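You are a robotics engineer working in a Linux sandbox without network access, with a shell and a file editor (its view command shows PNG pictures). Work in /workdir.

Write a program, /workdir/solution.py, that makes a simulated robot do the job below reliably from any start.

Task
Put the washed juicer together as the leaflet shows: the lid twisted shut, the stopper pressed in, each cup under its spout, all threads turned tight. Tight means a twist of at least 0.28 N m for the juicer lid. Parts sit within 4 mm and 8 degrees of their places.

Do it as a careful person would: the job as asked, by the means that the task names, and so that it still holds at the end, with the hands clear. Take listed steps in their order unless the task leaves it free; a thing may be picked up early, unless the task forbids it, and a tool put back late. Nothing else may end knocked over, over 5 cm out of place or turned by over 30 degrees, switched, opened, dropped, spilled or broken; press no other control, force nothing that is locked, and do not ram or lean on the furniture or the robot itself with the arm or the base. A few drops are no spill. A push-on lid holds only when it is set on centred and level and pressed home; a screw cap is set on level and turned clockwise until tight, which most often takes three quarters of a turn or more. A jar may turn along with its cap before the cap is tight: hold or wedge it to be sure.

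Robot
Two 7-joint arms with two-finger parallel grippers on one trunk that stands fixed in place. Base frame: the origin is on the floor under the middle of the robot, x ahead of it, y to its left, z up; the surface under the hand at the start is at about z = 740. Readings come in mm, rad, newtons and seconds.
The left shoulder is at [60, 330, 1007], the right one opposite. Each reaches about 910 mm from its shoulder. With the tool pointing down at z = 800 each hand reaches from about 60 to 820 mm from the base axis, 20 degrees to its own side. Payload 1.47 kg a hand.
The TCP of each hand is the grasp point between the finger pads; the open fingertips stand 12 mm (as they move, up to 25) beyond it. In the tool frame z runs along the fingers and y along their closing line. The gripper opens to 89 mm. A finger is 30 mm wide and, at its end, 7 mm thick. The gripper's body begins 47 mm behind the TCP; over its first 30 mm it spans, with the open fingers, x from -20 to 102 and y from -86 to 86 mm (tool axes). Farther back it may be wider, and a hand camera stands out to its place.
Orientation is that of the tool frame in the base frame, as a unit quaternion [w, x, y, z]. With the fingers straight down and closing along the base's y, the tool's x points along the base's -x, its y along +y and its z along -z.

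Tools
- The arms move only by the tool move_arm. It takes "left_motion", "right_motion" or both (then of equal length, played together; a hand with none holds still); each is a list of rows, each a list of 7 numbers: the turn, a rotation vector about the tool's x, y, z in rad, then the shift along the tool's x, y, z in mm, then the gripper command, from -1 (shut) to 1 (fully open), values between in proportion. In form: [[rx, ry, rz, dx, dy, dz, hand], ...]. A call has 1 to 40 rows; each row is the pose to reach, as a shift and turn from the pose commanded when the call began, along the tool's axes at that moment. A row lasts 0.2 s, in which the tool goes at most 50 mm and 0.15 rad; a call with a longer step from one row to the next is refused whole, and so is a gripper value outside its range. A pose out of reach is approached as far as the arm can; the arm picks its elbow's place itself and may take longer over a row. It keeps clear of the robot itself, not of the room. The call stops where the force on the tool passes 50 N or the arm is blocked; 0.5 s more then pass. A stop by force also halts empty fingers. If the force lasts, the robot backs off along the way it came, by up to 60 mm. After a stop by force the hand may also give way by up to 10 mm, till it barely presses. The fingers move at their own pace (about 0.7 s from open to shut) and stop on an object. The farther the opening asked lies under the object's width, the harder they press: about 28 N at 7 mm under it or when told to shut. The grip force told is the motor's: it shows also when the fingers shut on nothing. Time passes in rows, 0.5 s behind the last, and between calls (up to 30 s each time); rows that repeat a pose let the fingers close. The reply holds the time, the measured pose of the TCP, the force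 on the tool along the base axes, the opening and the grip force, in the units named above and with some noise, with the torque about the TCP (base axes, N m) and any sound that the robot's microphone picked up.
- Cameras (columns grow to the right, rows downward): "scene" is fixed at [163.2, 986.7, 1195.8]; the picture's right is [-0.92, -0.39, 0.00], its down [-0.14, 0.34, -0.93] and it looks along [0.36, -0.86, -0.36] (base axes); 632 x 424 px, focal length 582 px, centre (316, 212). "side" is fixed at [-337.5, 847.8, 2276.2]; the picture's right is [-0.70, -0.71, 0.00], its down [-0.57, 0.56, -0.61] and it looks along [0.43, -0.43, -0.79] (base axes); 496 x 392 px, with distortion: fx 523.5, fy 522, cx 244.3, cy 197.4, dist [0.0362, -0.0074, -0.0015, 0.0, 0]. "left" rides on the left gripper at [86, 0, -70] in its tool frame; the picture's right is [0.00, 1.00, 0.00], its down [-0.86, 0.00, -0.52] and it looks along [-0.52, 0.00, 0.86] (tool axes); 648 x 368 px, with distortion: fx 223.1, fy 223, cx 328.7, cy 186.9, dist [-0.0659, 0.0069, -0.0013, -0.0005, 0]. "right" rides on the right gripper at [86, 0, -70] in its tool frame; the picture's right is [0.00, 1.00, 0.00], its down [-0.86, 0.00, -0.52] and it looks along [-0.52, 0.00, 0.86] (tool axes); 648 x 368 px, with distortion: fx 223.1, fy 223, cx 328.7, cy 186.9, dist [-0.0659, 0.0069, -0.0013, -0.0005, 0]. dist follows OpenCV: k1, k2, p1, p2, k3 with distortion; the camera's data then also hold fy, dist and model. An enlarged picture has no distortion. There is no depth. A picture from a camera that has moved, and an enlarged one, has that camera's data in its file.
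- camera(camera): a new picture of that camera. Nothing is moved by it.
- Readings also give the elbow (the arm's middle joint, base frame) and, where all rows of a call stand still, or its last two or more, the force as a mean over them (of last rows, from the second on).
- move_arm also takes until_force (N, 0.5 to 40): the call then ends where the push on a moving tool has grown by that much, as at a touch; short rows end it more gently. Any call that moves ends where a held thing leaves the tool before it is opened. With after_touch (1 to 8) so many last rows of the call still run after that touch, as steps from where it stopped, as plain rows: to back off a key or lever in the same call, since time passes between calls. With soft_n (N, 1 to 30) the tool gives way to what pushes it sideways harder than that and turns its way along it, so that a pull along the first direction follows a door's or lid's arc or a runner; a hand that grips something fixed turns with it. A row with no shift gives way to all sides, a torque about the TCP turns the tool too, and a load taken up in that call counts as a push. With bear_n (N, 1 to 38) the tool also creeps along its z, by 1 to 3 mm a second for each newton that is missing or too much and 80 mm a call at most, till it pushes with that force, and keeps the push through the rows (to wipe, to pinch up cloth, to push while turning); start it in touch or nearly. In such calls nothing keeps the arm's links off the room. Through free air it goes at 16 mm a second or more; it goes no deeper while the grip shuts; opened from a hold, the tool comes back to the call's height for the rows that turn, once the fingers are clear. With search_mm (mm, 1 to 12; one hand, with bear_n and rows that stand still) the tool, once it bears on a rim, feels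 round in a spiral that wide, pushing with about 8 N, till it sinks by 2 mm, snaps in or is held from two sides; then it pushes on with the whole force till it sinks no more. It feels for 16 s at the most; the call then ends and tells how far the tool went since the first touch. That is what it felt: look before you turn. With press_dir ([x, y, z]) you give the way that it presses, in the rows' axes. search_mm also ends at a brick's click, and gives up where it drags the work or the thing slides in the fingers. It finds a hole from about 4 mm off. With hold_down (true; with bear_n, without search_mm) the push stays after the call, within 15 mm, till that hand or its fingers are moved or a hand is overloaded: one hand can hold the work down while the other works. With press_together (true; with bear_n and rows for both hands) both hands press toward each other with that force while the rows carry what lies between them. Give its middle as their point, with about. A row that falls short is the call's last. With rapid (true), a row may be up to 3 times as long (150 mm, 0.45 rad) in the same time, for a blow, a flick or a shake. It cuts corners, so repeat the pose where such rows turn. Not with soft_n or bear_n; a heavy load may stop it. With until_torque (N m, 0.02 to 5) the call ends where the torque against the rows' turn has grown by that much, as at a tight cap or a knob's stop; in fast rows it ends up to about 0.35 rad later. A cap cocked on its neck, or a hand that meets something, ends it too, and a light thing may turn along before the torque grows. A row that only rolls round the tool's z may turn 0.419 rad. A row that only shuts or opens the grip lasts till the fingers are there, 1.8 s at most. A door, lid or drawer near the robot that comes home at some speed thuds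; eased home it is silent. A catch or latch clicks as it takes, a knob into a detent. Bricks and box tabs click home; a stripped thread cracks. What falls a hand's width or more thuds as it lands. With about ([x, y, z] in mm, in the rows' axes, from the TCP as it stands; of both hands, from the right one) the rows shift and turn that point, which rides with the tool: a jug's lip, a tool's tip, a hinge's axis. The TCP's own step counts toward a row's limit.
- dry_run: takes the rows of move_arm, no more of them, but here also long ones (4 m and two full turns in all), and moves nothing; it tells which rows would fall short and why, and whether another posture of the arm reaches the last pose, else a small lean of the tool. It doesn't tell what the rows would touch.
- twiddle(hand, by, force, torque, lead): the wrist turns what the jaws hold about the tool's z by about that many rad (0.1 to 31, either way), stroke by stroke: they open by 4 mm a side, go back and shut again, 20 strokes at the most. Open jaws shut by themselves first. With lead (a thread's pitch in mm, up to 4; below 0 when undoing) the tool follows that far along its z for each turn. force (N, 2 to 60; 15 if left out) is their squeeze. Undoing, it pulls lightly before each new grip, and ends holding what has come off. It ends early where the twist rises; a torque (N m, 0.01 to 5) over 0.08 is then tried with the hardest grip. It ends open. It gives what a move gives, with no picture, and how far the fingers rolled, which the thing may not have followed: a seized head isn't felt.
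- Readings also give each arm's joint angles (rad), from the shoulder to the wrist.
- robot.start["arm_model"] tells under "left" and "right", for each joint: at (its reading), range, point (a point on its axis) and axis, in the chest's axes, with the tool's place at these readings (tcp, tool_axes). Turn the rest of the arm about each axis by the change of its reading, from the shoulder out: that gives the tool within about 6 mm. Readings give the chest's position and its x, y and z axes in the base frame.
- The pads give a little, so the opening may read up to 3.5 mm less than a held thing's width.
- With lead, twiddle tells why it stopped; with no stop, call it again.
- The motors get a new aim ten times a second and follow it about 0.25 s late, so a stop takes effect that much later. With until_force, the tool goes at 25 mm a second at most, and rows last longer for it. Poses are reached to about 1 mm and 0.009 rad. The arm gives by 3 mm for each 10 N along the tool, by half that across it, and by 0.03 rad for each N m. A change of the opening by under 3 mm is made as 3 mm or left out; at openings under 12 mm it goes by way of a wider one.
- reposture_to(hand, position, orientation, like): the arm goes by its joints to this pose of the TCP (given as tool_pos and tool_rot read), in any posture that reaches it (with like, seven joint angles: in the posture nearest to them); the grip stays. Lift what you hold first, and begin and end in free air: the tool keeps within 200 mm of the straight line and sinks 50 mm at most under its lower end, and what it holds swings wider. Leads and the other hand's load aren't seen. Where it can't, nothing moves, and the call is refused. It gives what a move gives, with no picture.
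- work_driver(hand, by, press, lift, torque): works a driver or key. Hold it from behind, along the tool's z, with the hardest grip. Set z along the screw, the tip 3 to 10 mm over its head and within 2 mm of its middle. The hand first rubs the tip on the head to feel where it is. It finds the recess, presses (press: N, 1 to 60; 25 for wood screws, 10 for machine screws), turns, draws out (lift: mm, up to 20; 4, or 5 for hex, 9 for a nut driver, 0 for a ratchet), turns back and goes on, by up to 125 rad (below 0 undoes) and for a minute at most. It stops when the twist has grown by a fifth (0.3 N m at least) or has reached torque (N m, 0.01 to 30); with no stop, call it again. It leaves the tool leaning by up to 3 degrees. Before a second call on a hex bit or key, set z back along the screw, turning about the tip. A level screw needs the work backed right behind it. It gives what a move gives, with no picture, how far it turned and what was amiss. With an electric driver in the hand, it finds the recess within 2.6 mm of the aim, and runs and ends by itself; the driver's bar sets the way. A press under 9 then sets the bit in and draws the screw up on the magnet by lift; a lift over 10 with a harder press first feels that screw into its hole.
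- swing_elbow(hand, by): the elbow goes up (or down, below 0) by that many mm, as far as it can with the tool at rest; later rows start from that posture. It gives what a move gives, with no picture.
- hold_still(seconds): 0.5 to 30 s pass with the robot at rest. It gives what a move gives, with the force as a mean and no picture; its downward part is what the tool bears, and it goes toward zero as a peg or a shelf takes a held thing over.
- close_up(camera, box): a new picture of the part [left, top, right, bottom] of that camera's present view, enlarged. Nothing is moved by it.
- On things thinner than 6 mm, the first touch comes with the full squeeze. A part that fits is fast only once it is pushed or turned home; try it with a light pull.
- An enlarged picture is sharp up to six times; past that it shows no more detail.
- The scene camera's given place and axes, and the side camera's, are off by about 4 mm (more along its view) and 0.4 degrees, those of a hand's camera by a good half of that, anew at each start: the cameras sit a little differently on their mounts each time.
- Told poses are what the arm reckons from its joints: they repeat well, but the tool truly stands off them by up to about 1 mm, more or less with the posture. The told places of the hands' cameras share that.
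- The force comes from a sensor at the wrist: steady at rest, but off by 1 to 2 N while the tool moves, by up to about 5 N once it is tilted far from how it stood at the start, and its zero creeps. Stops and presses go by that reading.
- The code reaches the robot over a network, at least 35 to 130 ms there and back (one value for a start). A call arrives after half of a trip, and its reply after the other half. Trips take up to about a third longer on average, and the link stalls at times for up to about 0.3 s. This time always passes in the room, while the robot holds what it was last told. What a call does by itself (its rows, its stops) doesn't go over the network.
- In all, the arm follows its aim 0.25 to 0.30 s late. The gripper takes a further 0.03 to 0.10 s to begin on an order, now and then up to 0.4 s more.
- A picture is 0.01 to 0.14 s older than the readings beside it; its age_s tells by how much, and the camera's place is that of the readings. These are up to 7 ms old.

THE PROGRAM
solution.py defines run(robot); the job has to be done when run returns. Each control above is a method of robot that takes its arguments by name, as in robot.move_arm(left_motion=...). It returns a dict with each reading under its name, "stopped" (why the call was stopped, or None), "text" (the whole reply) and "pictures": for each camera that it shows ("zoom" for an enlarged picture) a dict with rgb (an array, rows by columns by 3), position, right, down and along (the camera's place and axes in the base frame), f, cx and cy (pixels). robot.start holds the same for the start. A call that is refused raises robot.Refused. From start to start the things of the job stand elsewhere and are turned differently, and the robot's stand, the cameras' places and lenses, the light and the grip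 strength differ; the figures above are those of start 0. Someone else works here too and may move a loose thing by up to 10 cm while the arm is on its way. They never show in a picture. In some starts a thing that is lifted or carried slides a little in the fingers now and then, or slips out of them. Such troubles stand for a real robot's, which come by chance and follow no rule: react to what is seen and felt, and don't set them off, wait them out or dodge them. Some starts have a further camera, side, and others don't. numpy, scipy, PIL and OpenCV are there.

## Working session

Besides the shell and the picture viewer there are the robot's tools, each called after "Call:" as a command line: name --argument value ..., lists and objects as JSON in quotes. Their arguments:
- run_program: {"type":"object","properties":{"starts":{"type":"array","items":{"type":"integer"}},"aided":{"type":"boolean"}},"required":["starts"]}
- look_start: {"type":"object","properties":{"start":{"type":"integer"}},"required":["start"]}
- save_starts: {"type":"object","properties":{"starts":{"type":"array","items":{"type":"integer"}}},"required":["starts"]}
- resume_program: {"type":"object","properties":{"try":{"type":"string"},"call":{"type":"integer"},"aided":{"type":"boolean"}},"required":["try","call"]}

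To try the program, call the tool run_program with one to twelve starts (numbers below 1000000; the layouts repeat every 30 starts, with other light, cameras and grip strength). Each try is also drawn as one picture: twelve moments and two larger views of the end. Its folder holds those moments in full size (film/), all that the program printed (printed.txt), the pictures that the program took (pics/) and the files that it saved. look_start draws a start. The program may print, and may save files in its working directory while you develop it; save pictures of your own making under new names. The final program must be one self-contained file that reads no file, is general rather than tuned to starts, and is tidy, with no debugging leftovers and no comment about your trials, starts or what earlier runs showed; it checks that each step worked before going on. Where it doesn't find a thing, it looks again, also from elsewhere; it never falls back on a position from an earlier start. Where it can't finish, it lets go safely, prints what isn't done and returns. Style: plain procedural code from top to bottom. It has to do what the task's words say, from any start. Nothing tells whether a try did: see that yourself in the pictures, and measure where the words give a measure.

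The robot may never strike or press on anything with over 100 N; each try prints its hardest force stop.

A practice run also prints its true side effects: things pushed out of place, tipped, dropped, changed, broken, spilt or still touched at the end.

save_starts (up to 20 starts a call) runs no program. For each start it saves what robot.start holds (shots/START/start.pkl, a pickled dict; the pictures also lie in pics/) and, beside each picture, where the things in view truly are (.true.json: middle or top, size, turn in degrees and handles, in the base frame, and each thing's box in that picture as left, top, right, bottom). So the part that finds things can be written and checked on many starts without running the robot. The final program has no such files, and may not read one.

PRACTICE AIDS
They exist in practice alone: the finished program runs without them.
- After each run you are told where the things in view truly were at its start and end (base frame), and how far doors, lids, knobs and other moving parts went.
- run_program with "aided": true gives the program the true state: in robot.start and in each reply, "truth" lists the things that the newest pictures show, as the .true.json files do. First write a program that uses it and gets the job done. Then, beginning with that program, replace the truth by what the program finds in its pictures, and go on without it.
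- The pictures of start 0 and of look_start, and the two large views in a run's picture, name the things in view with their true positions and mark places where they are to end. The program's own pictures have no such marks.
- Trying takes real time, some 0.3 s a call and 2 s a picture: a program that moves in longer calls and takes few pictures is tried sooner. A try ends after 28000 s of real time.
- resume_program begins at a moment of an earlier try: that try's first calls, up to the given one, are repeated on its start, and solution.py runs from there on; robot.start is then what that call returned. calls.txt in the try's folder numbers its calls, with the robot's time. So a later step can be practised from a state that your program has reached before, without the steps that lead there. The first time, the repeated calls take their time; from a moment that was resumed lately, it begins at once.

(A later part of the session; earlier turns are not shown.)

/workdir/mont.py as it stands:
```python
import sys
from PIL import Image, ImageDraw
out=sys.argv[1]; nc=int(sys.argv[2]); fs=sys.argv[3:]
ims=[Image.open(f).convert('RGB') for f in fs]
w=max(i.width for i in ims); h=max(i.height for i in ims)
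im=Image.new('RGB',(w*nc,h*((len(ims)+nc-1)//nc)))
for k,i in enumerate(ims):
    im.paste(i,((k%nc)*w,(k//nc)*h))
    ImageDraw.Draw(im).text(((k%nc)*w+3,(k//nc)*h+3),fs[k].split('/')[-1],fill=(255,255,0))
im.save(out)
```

View /workdir/m.png

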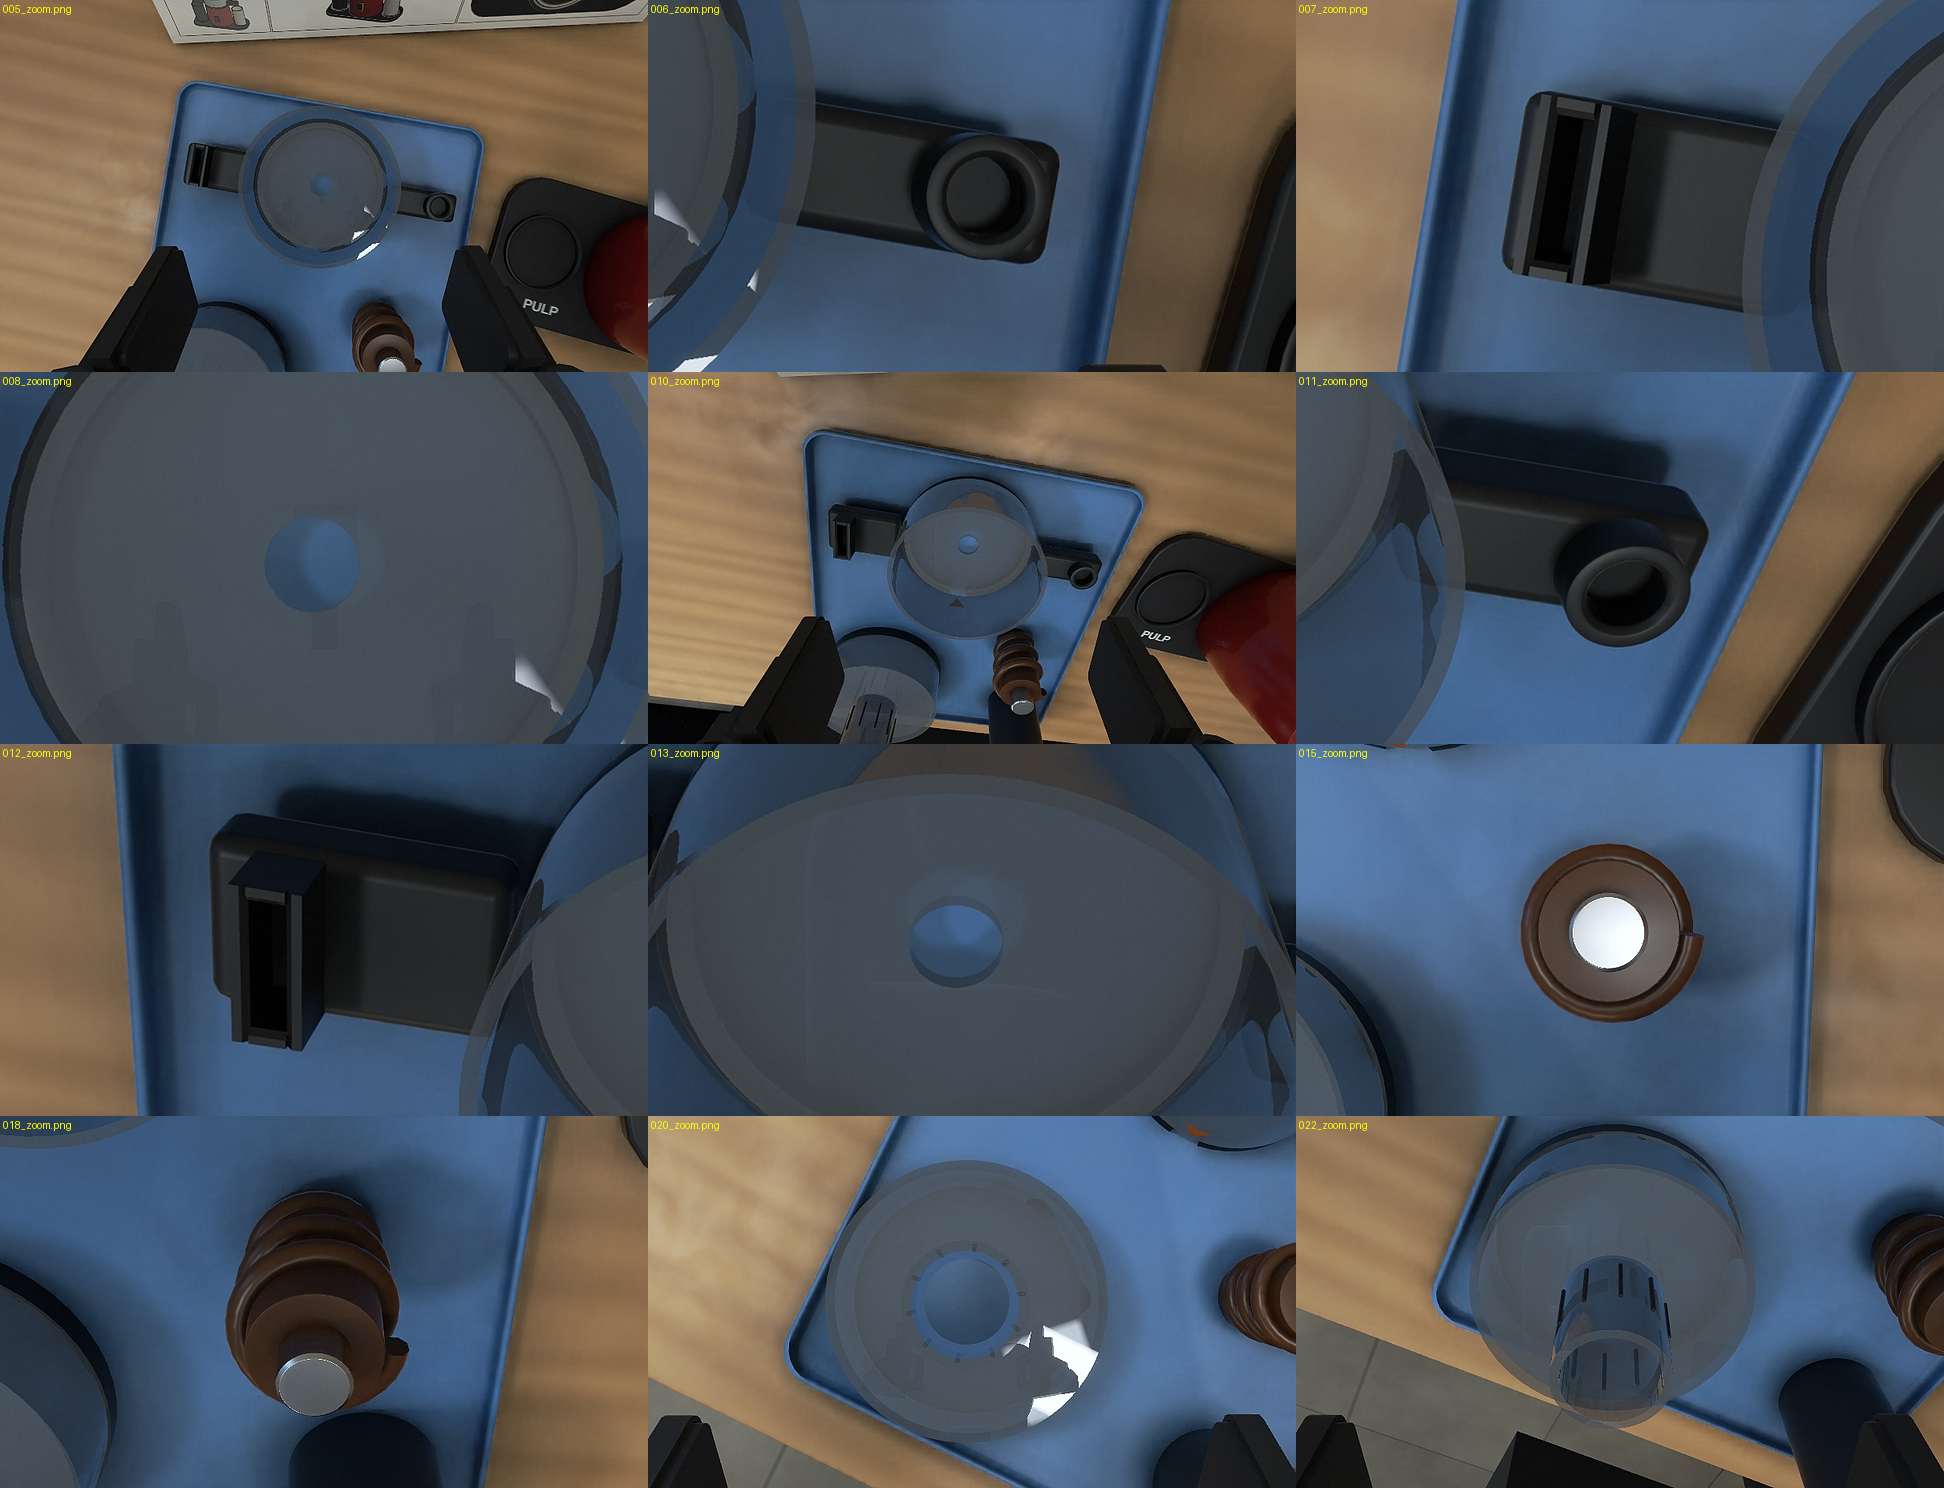

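View /workdir/m2.png

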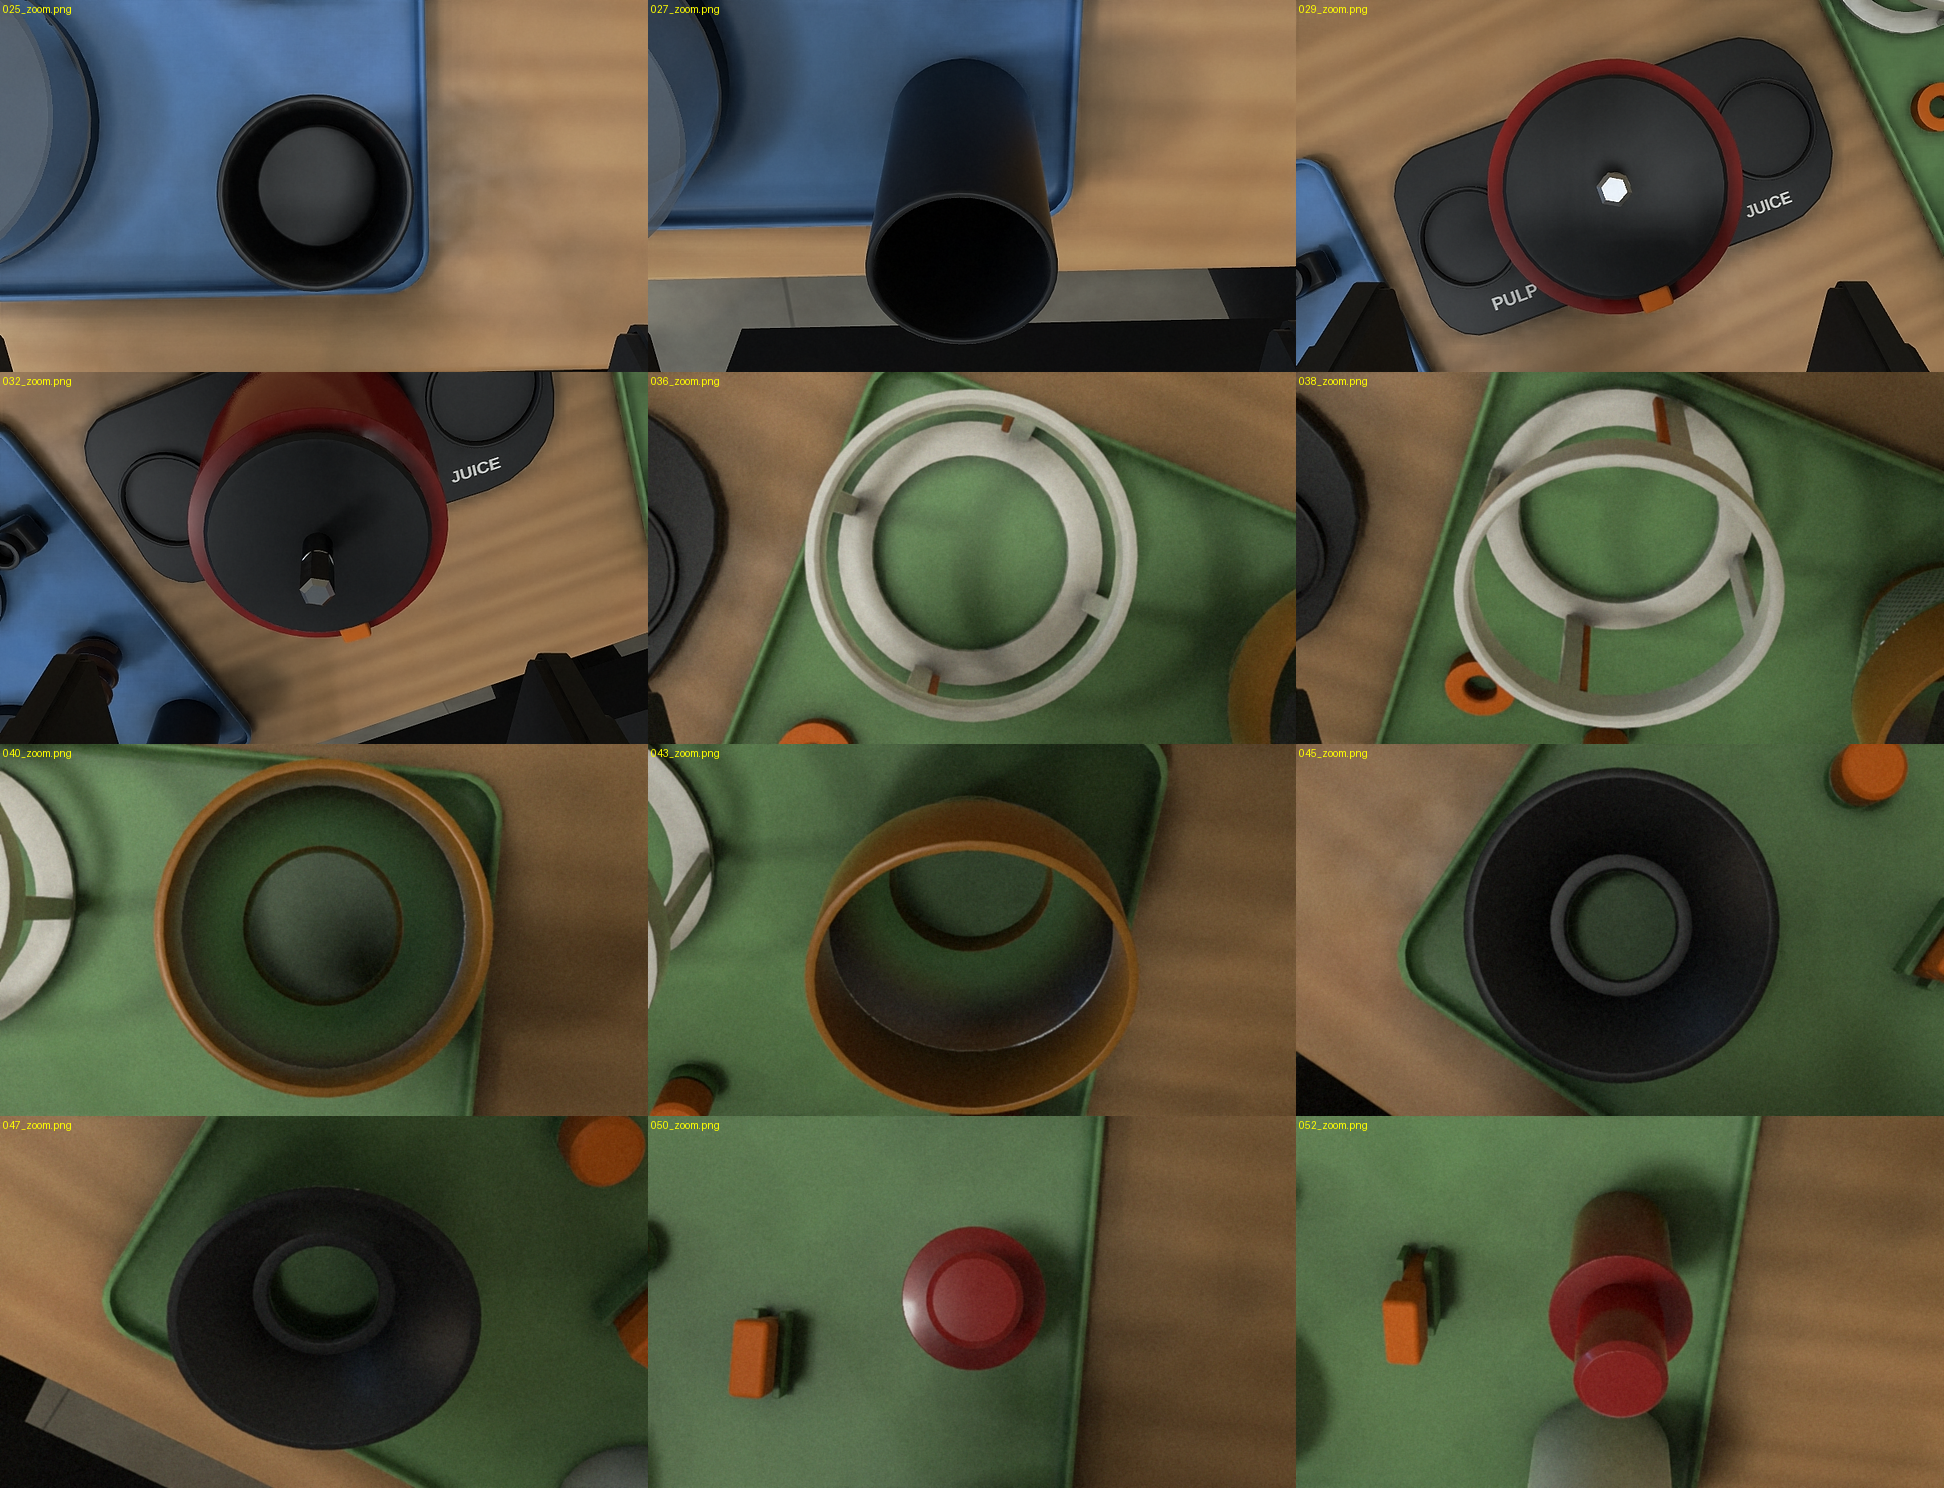

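```bash
cd /workdir; for r in 007 008 009 010 011 012; do echo $r; ls runs/${r}_start0/pics | grep -E "zoom.png|left.png|right.png" | tr '\n' ' '; echo; done; python3 mont.py m.png 3 $(ls runs/008_start0/pics/*zoom.png | head -12); python3 mont.py m2.png 3 $(ls runs/011_start0/pics/*zoom.png | head -15)
```

```text
007
000_left.png 000_right.png 008_zoom.png 009_left.png 012_zoom.png 013_left.png 015_zoom.png 016_left.png 018_zoom.png 019_left.png 024_zoom.png 071_zoom.png 072_left.png 083_zoom.png 
008
000_left.png 000_right.png 015_left.png 025_left.png 046_right.png 055_right.png 067_right.png 080_right.png 082_zoom.png 109_right.png 110_zoom.png 128_zoom.png 
009
074_right.png 121_zoom.png 180_zoom.png 
010
188_zoom.png 200_right.png 210_right.png 217_zoom.png 229_right.png 239_right.png 246_zoom.png 
011
255_zoom.png 271_left.png 273_zoom.png 281_left.png 306_left.png 307_zoom.png 316_left.png 319_zoom.png 338_zoom.png 
012
344_zoom.png 361_zoom.png 363_zoom.png 369_left.png 377_left.png 378_zoom.png 385_left.png 388_zoom.png 393_zoom.png 399_zoom.png 409_right.png 415_right.png 424_zoom.png 
```

View /workdir/m.png

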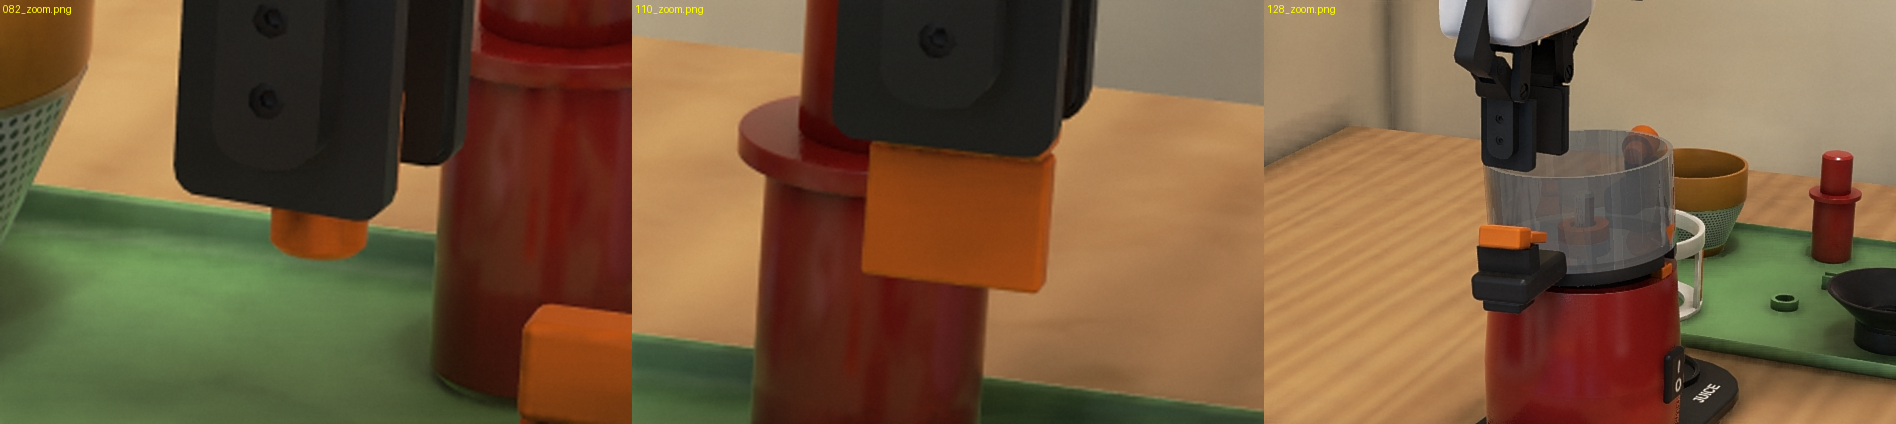

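View /workdir/m2.png

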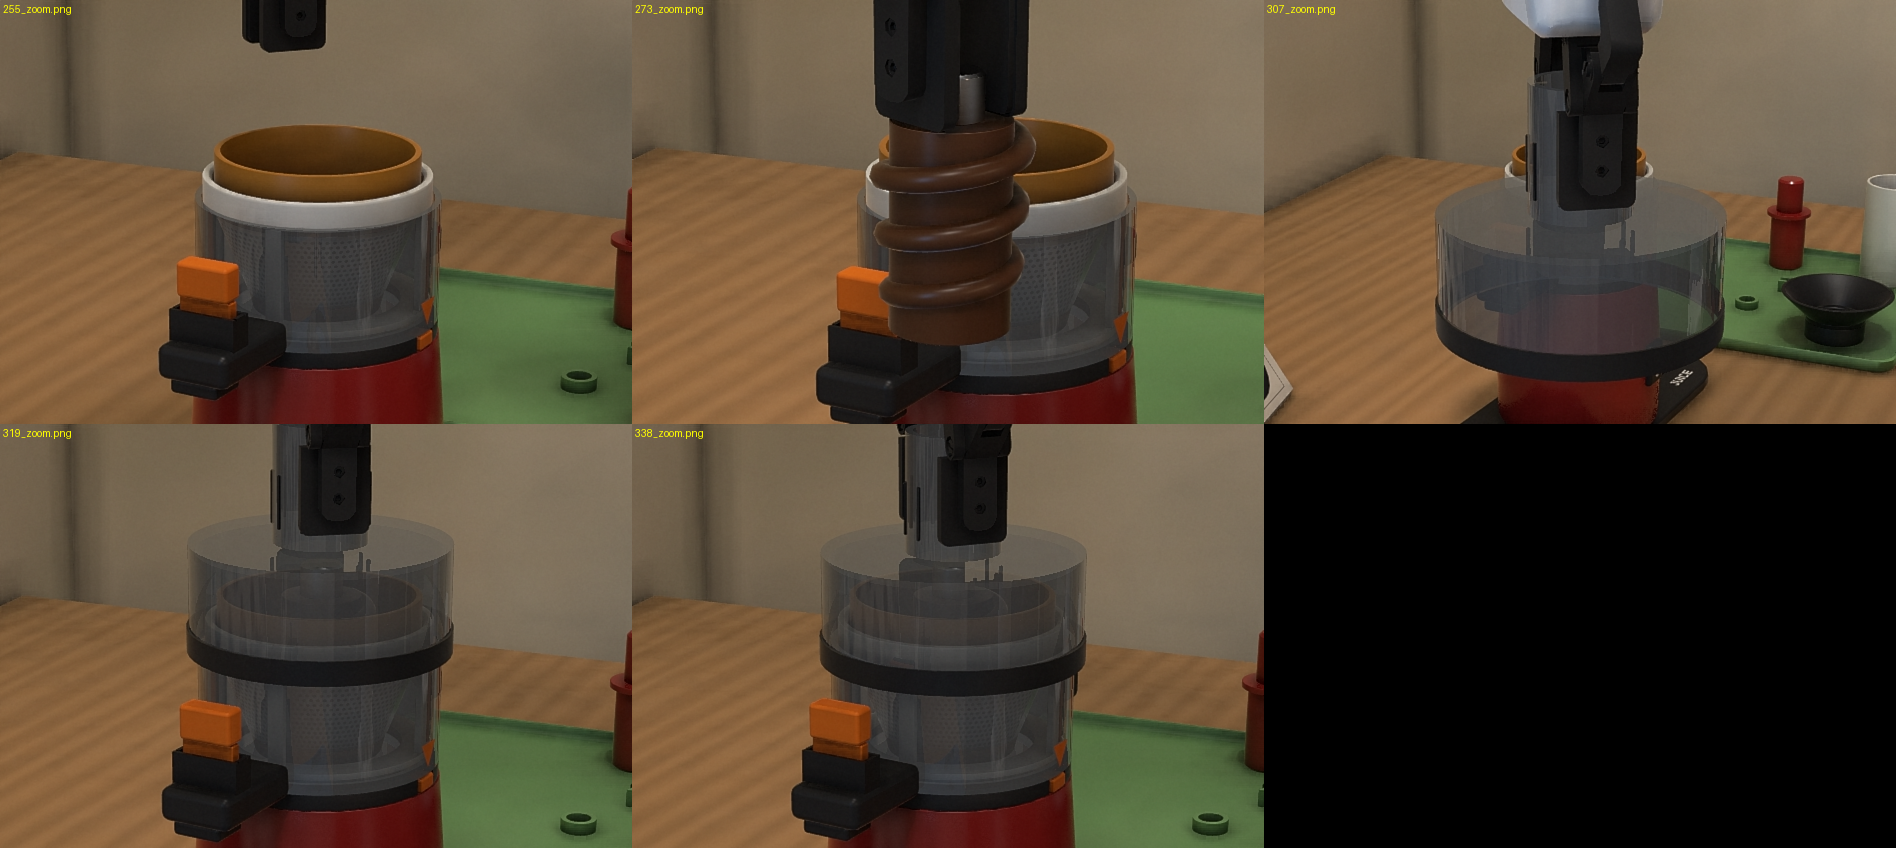

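```bash
cd /workdir; grep -n -i -E "gate" runs/008_start0/printed.txt | cut -c1-200; echo; grep -n -i -E "gate|press|down" runs/009_start0/printed.txt | cut -c1-220; ls runs/009_start0; python3 mont.py m.png 3 runs/008_start0/pics/128_zoom.png runs/009_start0/pics/121_zoom.png runs/009_start0/pics/180_zoom.png runs/010_start0/pics/188_zoom.png runs/008_start0/pics/109_right.png runs/008_start0/pics/110_zoom.png
```

```text
38:   TRUE gate [413.0, -228.0, 822.0] [12.0, 26.0, 36.0] -90.0 1 [804.0, 840.0]
44:   TRUE gate [508.0, 189.0, 915.0] [12.0, 26.0, 36.0] -95.0 1 [897.0, 933.0]
46:   TRUE gate [508.0, 192.0, 906.0] [12.0, 26.0, 36.0] -95.0 2 [888.0, 924.0]
48:   TRUE gate [507.0, 196.0, 902.0] [12.0, 26.0, 36.0] -95.0 2 [884.0, 921.0]
50:   TRUE gate [513.0, 201.0, 910.0] [12.0, 26.0, 36.0] -80.0 74 [899.0, 922.0]

5:down left t 84.1 [513.5 165.3 955.5] tilt 0.5 F [0.0, -0.2, 0.9] T [0.06, 0.04, -0.02] o 0.0 q6 1.077
6:press left t 86.4 [514.2 165.  955.3] tilt 0.7 F [-3.6, 1.4, 13.9] T [0.06, 0.11, -0.02] o 0.0 q6 1.065
10:down right t 96.3 [496.2   9.4 938.6] tilt 0.1 F [0.0, 0.0, 0.0] T [0.02, -0.04, 0.0] o 21.6 q6 1.098
13:press right t 103.0 [493.8  12.4 930.2] tilt 0.6 F [-0.1, -0.3, -0.1] T [0.03, -0.03, 0.0] o 21.6 q6 1.094
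15:press right t 105.4 [494.1  12.7 930. ] tilt 0.4 F [-3.3, -3.2, 10.2] T [-0.09, 0.11, 0.01] o 21.6 q6 1.091
17:press right t 107.8 [494.5  12.7 930.2] tilt 0.4 F [-6.7, -5.9, 17.4] T [-0.17, 0.19, 0.01] o 21.6 q6 1.089
20:press right t 110.2 [494.8  12.3 928.7] tilt 0.2 F [-9.9, -8.0, 25.2] T [-0.26, 0.17, 0.0] o 21.6 q6 1.082
34:   TRUE gate [413.0, -227.0, 762.0] [12.0, 26.0, 36.0] -90.0 0 [744.0, 780.0]
35:   TRUE gate [413.0, -227.0, 762.0] [12.0, 26.0, 36.0] -90.0 0 [744.0, 780.0]
37:down right t 154.5 [501.6  53.  955.1] tilt 0.1 F [-0.2, 0.1, 0.1] T [0.01, -0.05, 0.01] o 0.0 q6 1.194
38:press right t 156.8 [501.9  53.3 954.9] tilt 0.6 F [-3.0, -3.0, 13.3] T [-0.06, 0.0, 0.02] o 0.0 q6 1.18
40:down left t 159.4 [666.5 630.9 925.1] tilt 0.4 F [-0.2, -0.2, 0.0] T [0.03, -0.03, -0.01] o 0.0 q6 1.974
41:   TRUE gate [413.0, -227.0, 762.0] [12.0, 26.0, 36.0] -90.0 0 [744.0, 780.0]
42:press left t 172.1 [666.5 630.  845.8] tilt 0.4 F [0.1, -0.1, 0.0] T [0.02, 0.01, -0.01] o 0.0 q6 1.859
43:   TRUE gate [413.0, -227.0, 762.0] [12.0, 26.0, 36.0] -90.0 0 [744.0, 780.0]
44:press left t 174.5 [666.3 630.8 811.8] tilt 0.4 F [0.1, -0.1, 0.0] T [0.02, 0.01, -0.01] o 0.0 q6 1.805
45:   TRUE gate [413.0, -227.0, 762.0] [12.0, 26.0, 36.0] -90.0 0 [744.0, 780.0]
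46:press left t 176.9 [666.7 630.9 764.6] tilt 0.3 F [-1.1, -0.6, 2.6] T [0.02, 0.0, -0.03] o 0.0 q6 1.724
47:   TRUE gate [413.0, -227.0, 762.0] [12.0, 26.0, 36.0] -90.0 0 [744.0, 780.0]
50:   TRUE gate [413.0, -227.0, 762.0] [12.0, 26.0, 36.0] -90.0 0 [744.0, 780.0]
51:   TRUE gate [413.0, -227.0, 762.0] [12.0, 26.0, 36.0] -90.0 0 [744.0, 780.0]
calls.txt
film
film.png
pics
printed.txt
solution.py
```

View /workdir/m.png

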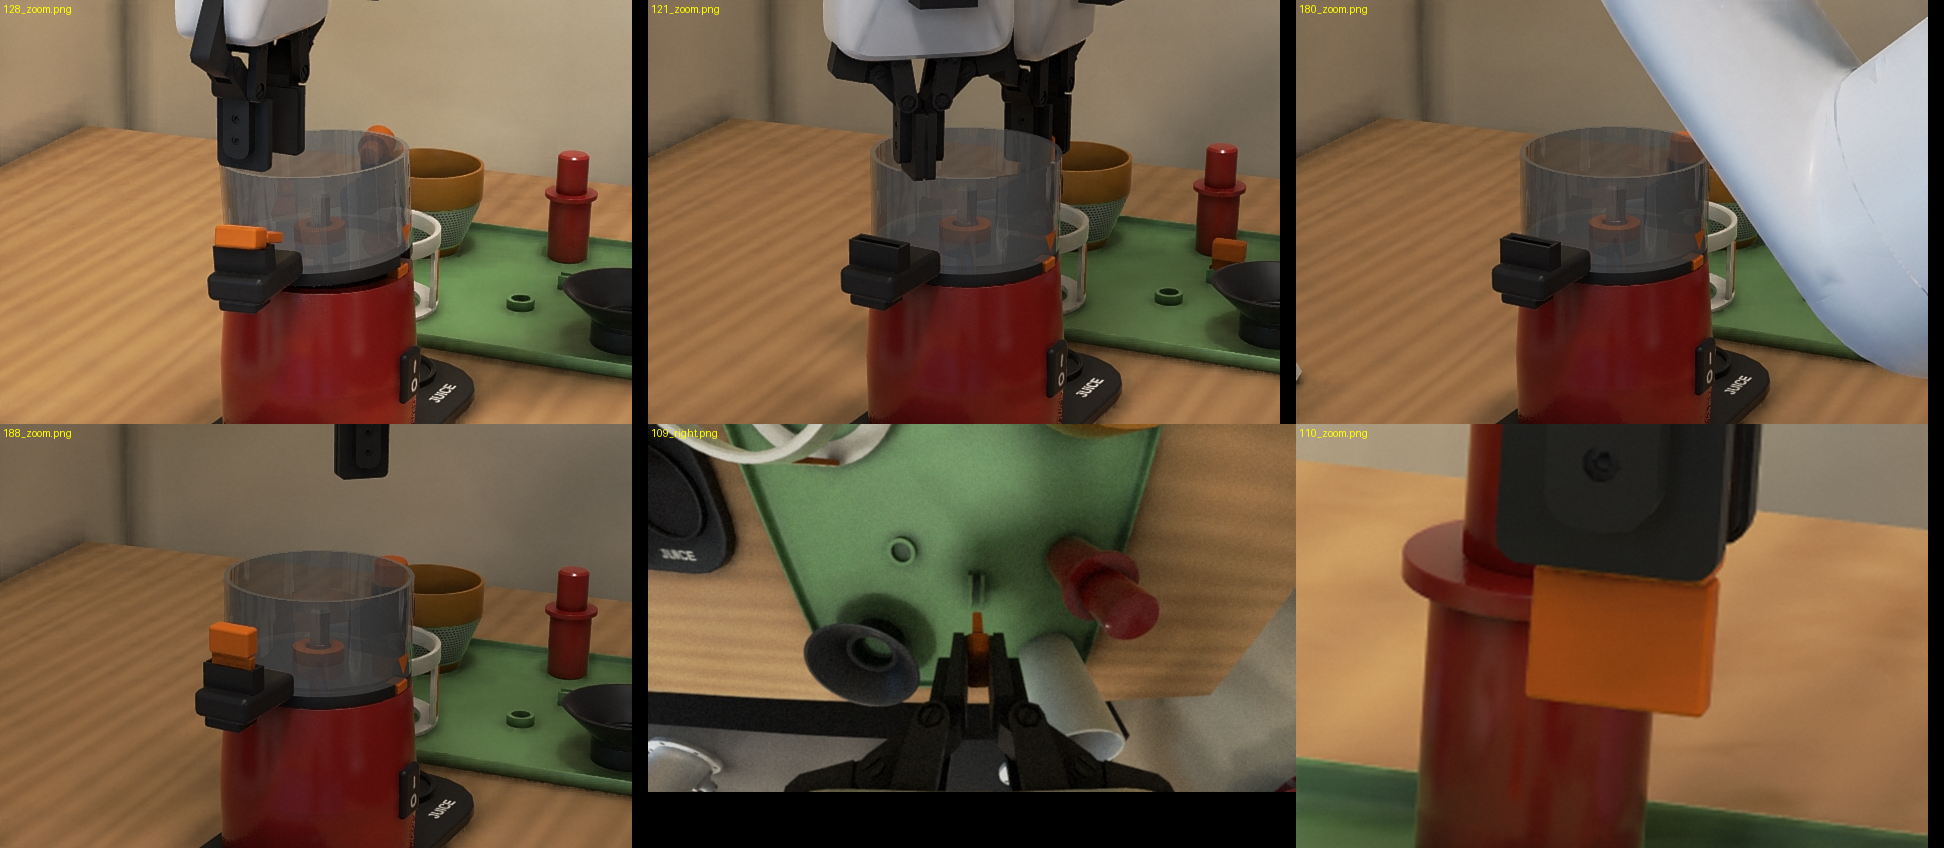

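```bash
cd /workdir; python3 mont.py m.png 3 runs/003_start15/pics/00[1-9]_zoom.png; grep -n -i -E "gate|press|down" runs/010_start0/printed.txt | cut -c1-200 | head -30
```

```text
3:   TRUE gate [412.0, -227.0, 821.0] [12.0, 26.0, 36.0] -90.0 1 [803.0, 839.0]
4:   TRUE gate [521.0, 208.0, 930.0] [12.0, 26.0, 36.0] -98.0 1 [912.0, 948.0]
6:down right t 150.4 [501.3  53.2 955.3] tilt 0.2 F [-0.1, -0.2, -0.3] T [0.03, -0.03, 0.02] o 0.0 q6 1.189
7:press right t 152.6 [501.7  53.6 955.1] tilt 0.4 F [-3.7, -3.8, 14.4] T [-0.04, 0.04, 0.02] o 0.0 q6 1.182
10:down left t 154.3 [519.7 208.1 949.8] tilt 0.3 F [0.1, 0.1, -0.5] T [-0.02, 0.02, -0.01] o 11.5 q6 1.049
11:   TRUE gate [520.0, 208.0, 920.0] [12.0, 26.0, 36.0] -98.0 0 [901.0, 938.0]
13:press left t 160.9 [518.7 207.9 937.8] tilt 0.6 F [0.3, 0.0, -0.1] T [0.0, 0.04, -0.01] o 11.5 q6 1.019
14:   TRUE gate [519.0, 208.0, 907.0] [12.0, 26.0, 36.0] -97.0 1 [889.0, 925.0]
15:press left t 163.2 [519.2 207.6 937.7] tilt 0.6 F [-3.9, 1.2, 10.1] T [0.07, 0.21, 0.0] o 11.5 q6 1.019
16:   TRUE gate [520.0, 207.0, 907.0] [12.0, 26.0, 36.0] -97.0 1 [889.0, 925.0]
17:press left t 165.6 [519.2 207.8 937.4] tilt 0.6 F [-7.3, 2.3, 16.8] T [0.1, 0.32, -0.01] o 11.5 q6 1.019
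18:   TRUE gate [520.0, 207.0, 907.0] [12.0, 26.0, 36.0] -97.0 1 [889.0, 925.0]
19:press left t 168.0 [519.5 207.7 937.3] tilt 0.6 F [-10.4, 3.3, 25.3] T [0.14, 0.54, -0.03] o 11.5 q6 1.018
20:   TRUE gate [520.0, 207.0, 907.0] [12.0, 26.0, 36.0] -97.0 1 [889.0, 925.0]
23:   TRUE gate [520.0, 207.0, 907.0] [12.0, 26.0, 36.0] -97.0 1 [889.0, 925.0]
25:   TRUE gate [520.0, 207.0, 907.0] [12.0, 26.0, 36.0] -97.0 1 [889.0, 925.0]
26:   TRUE gate [520.0, 208.0, 907.0] [12.0, 26.0, 36.0] -97.0 0 [889.0, 925.0]
33:down right t 201.4 [542.4  74.8 956.8] tilt 0.1 F [0.1, -0.3, -0.2] T [0.09, -0.08, 0.0] o 6.5 q6 1.293
42:down right t 229.1 [539.   76.8 968. ] tilt 0.1 F [-0.1, -0.1, -0.5] T [0.04, -0.07, 0.01] o 4.8 q6 1.312
```

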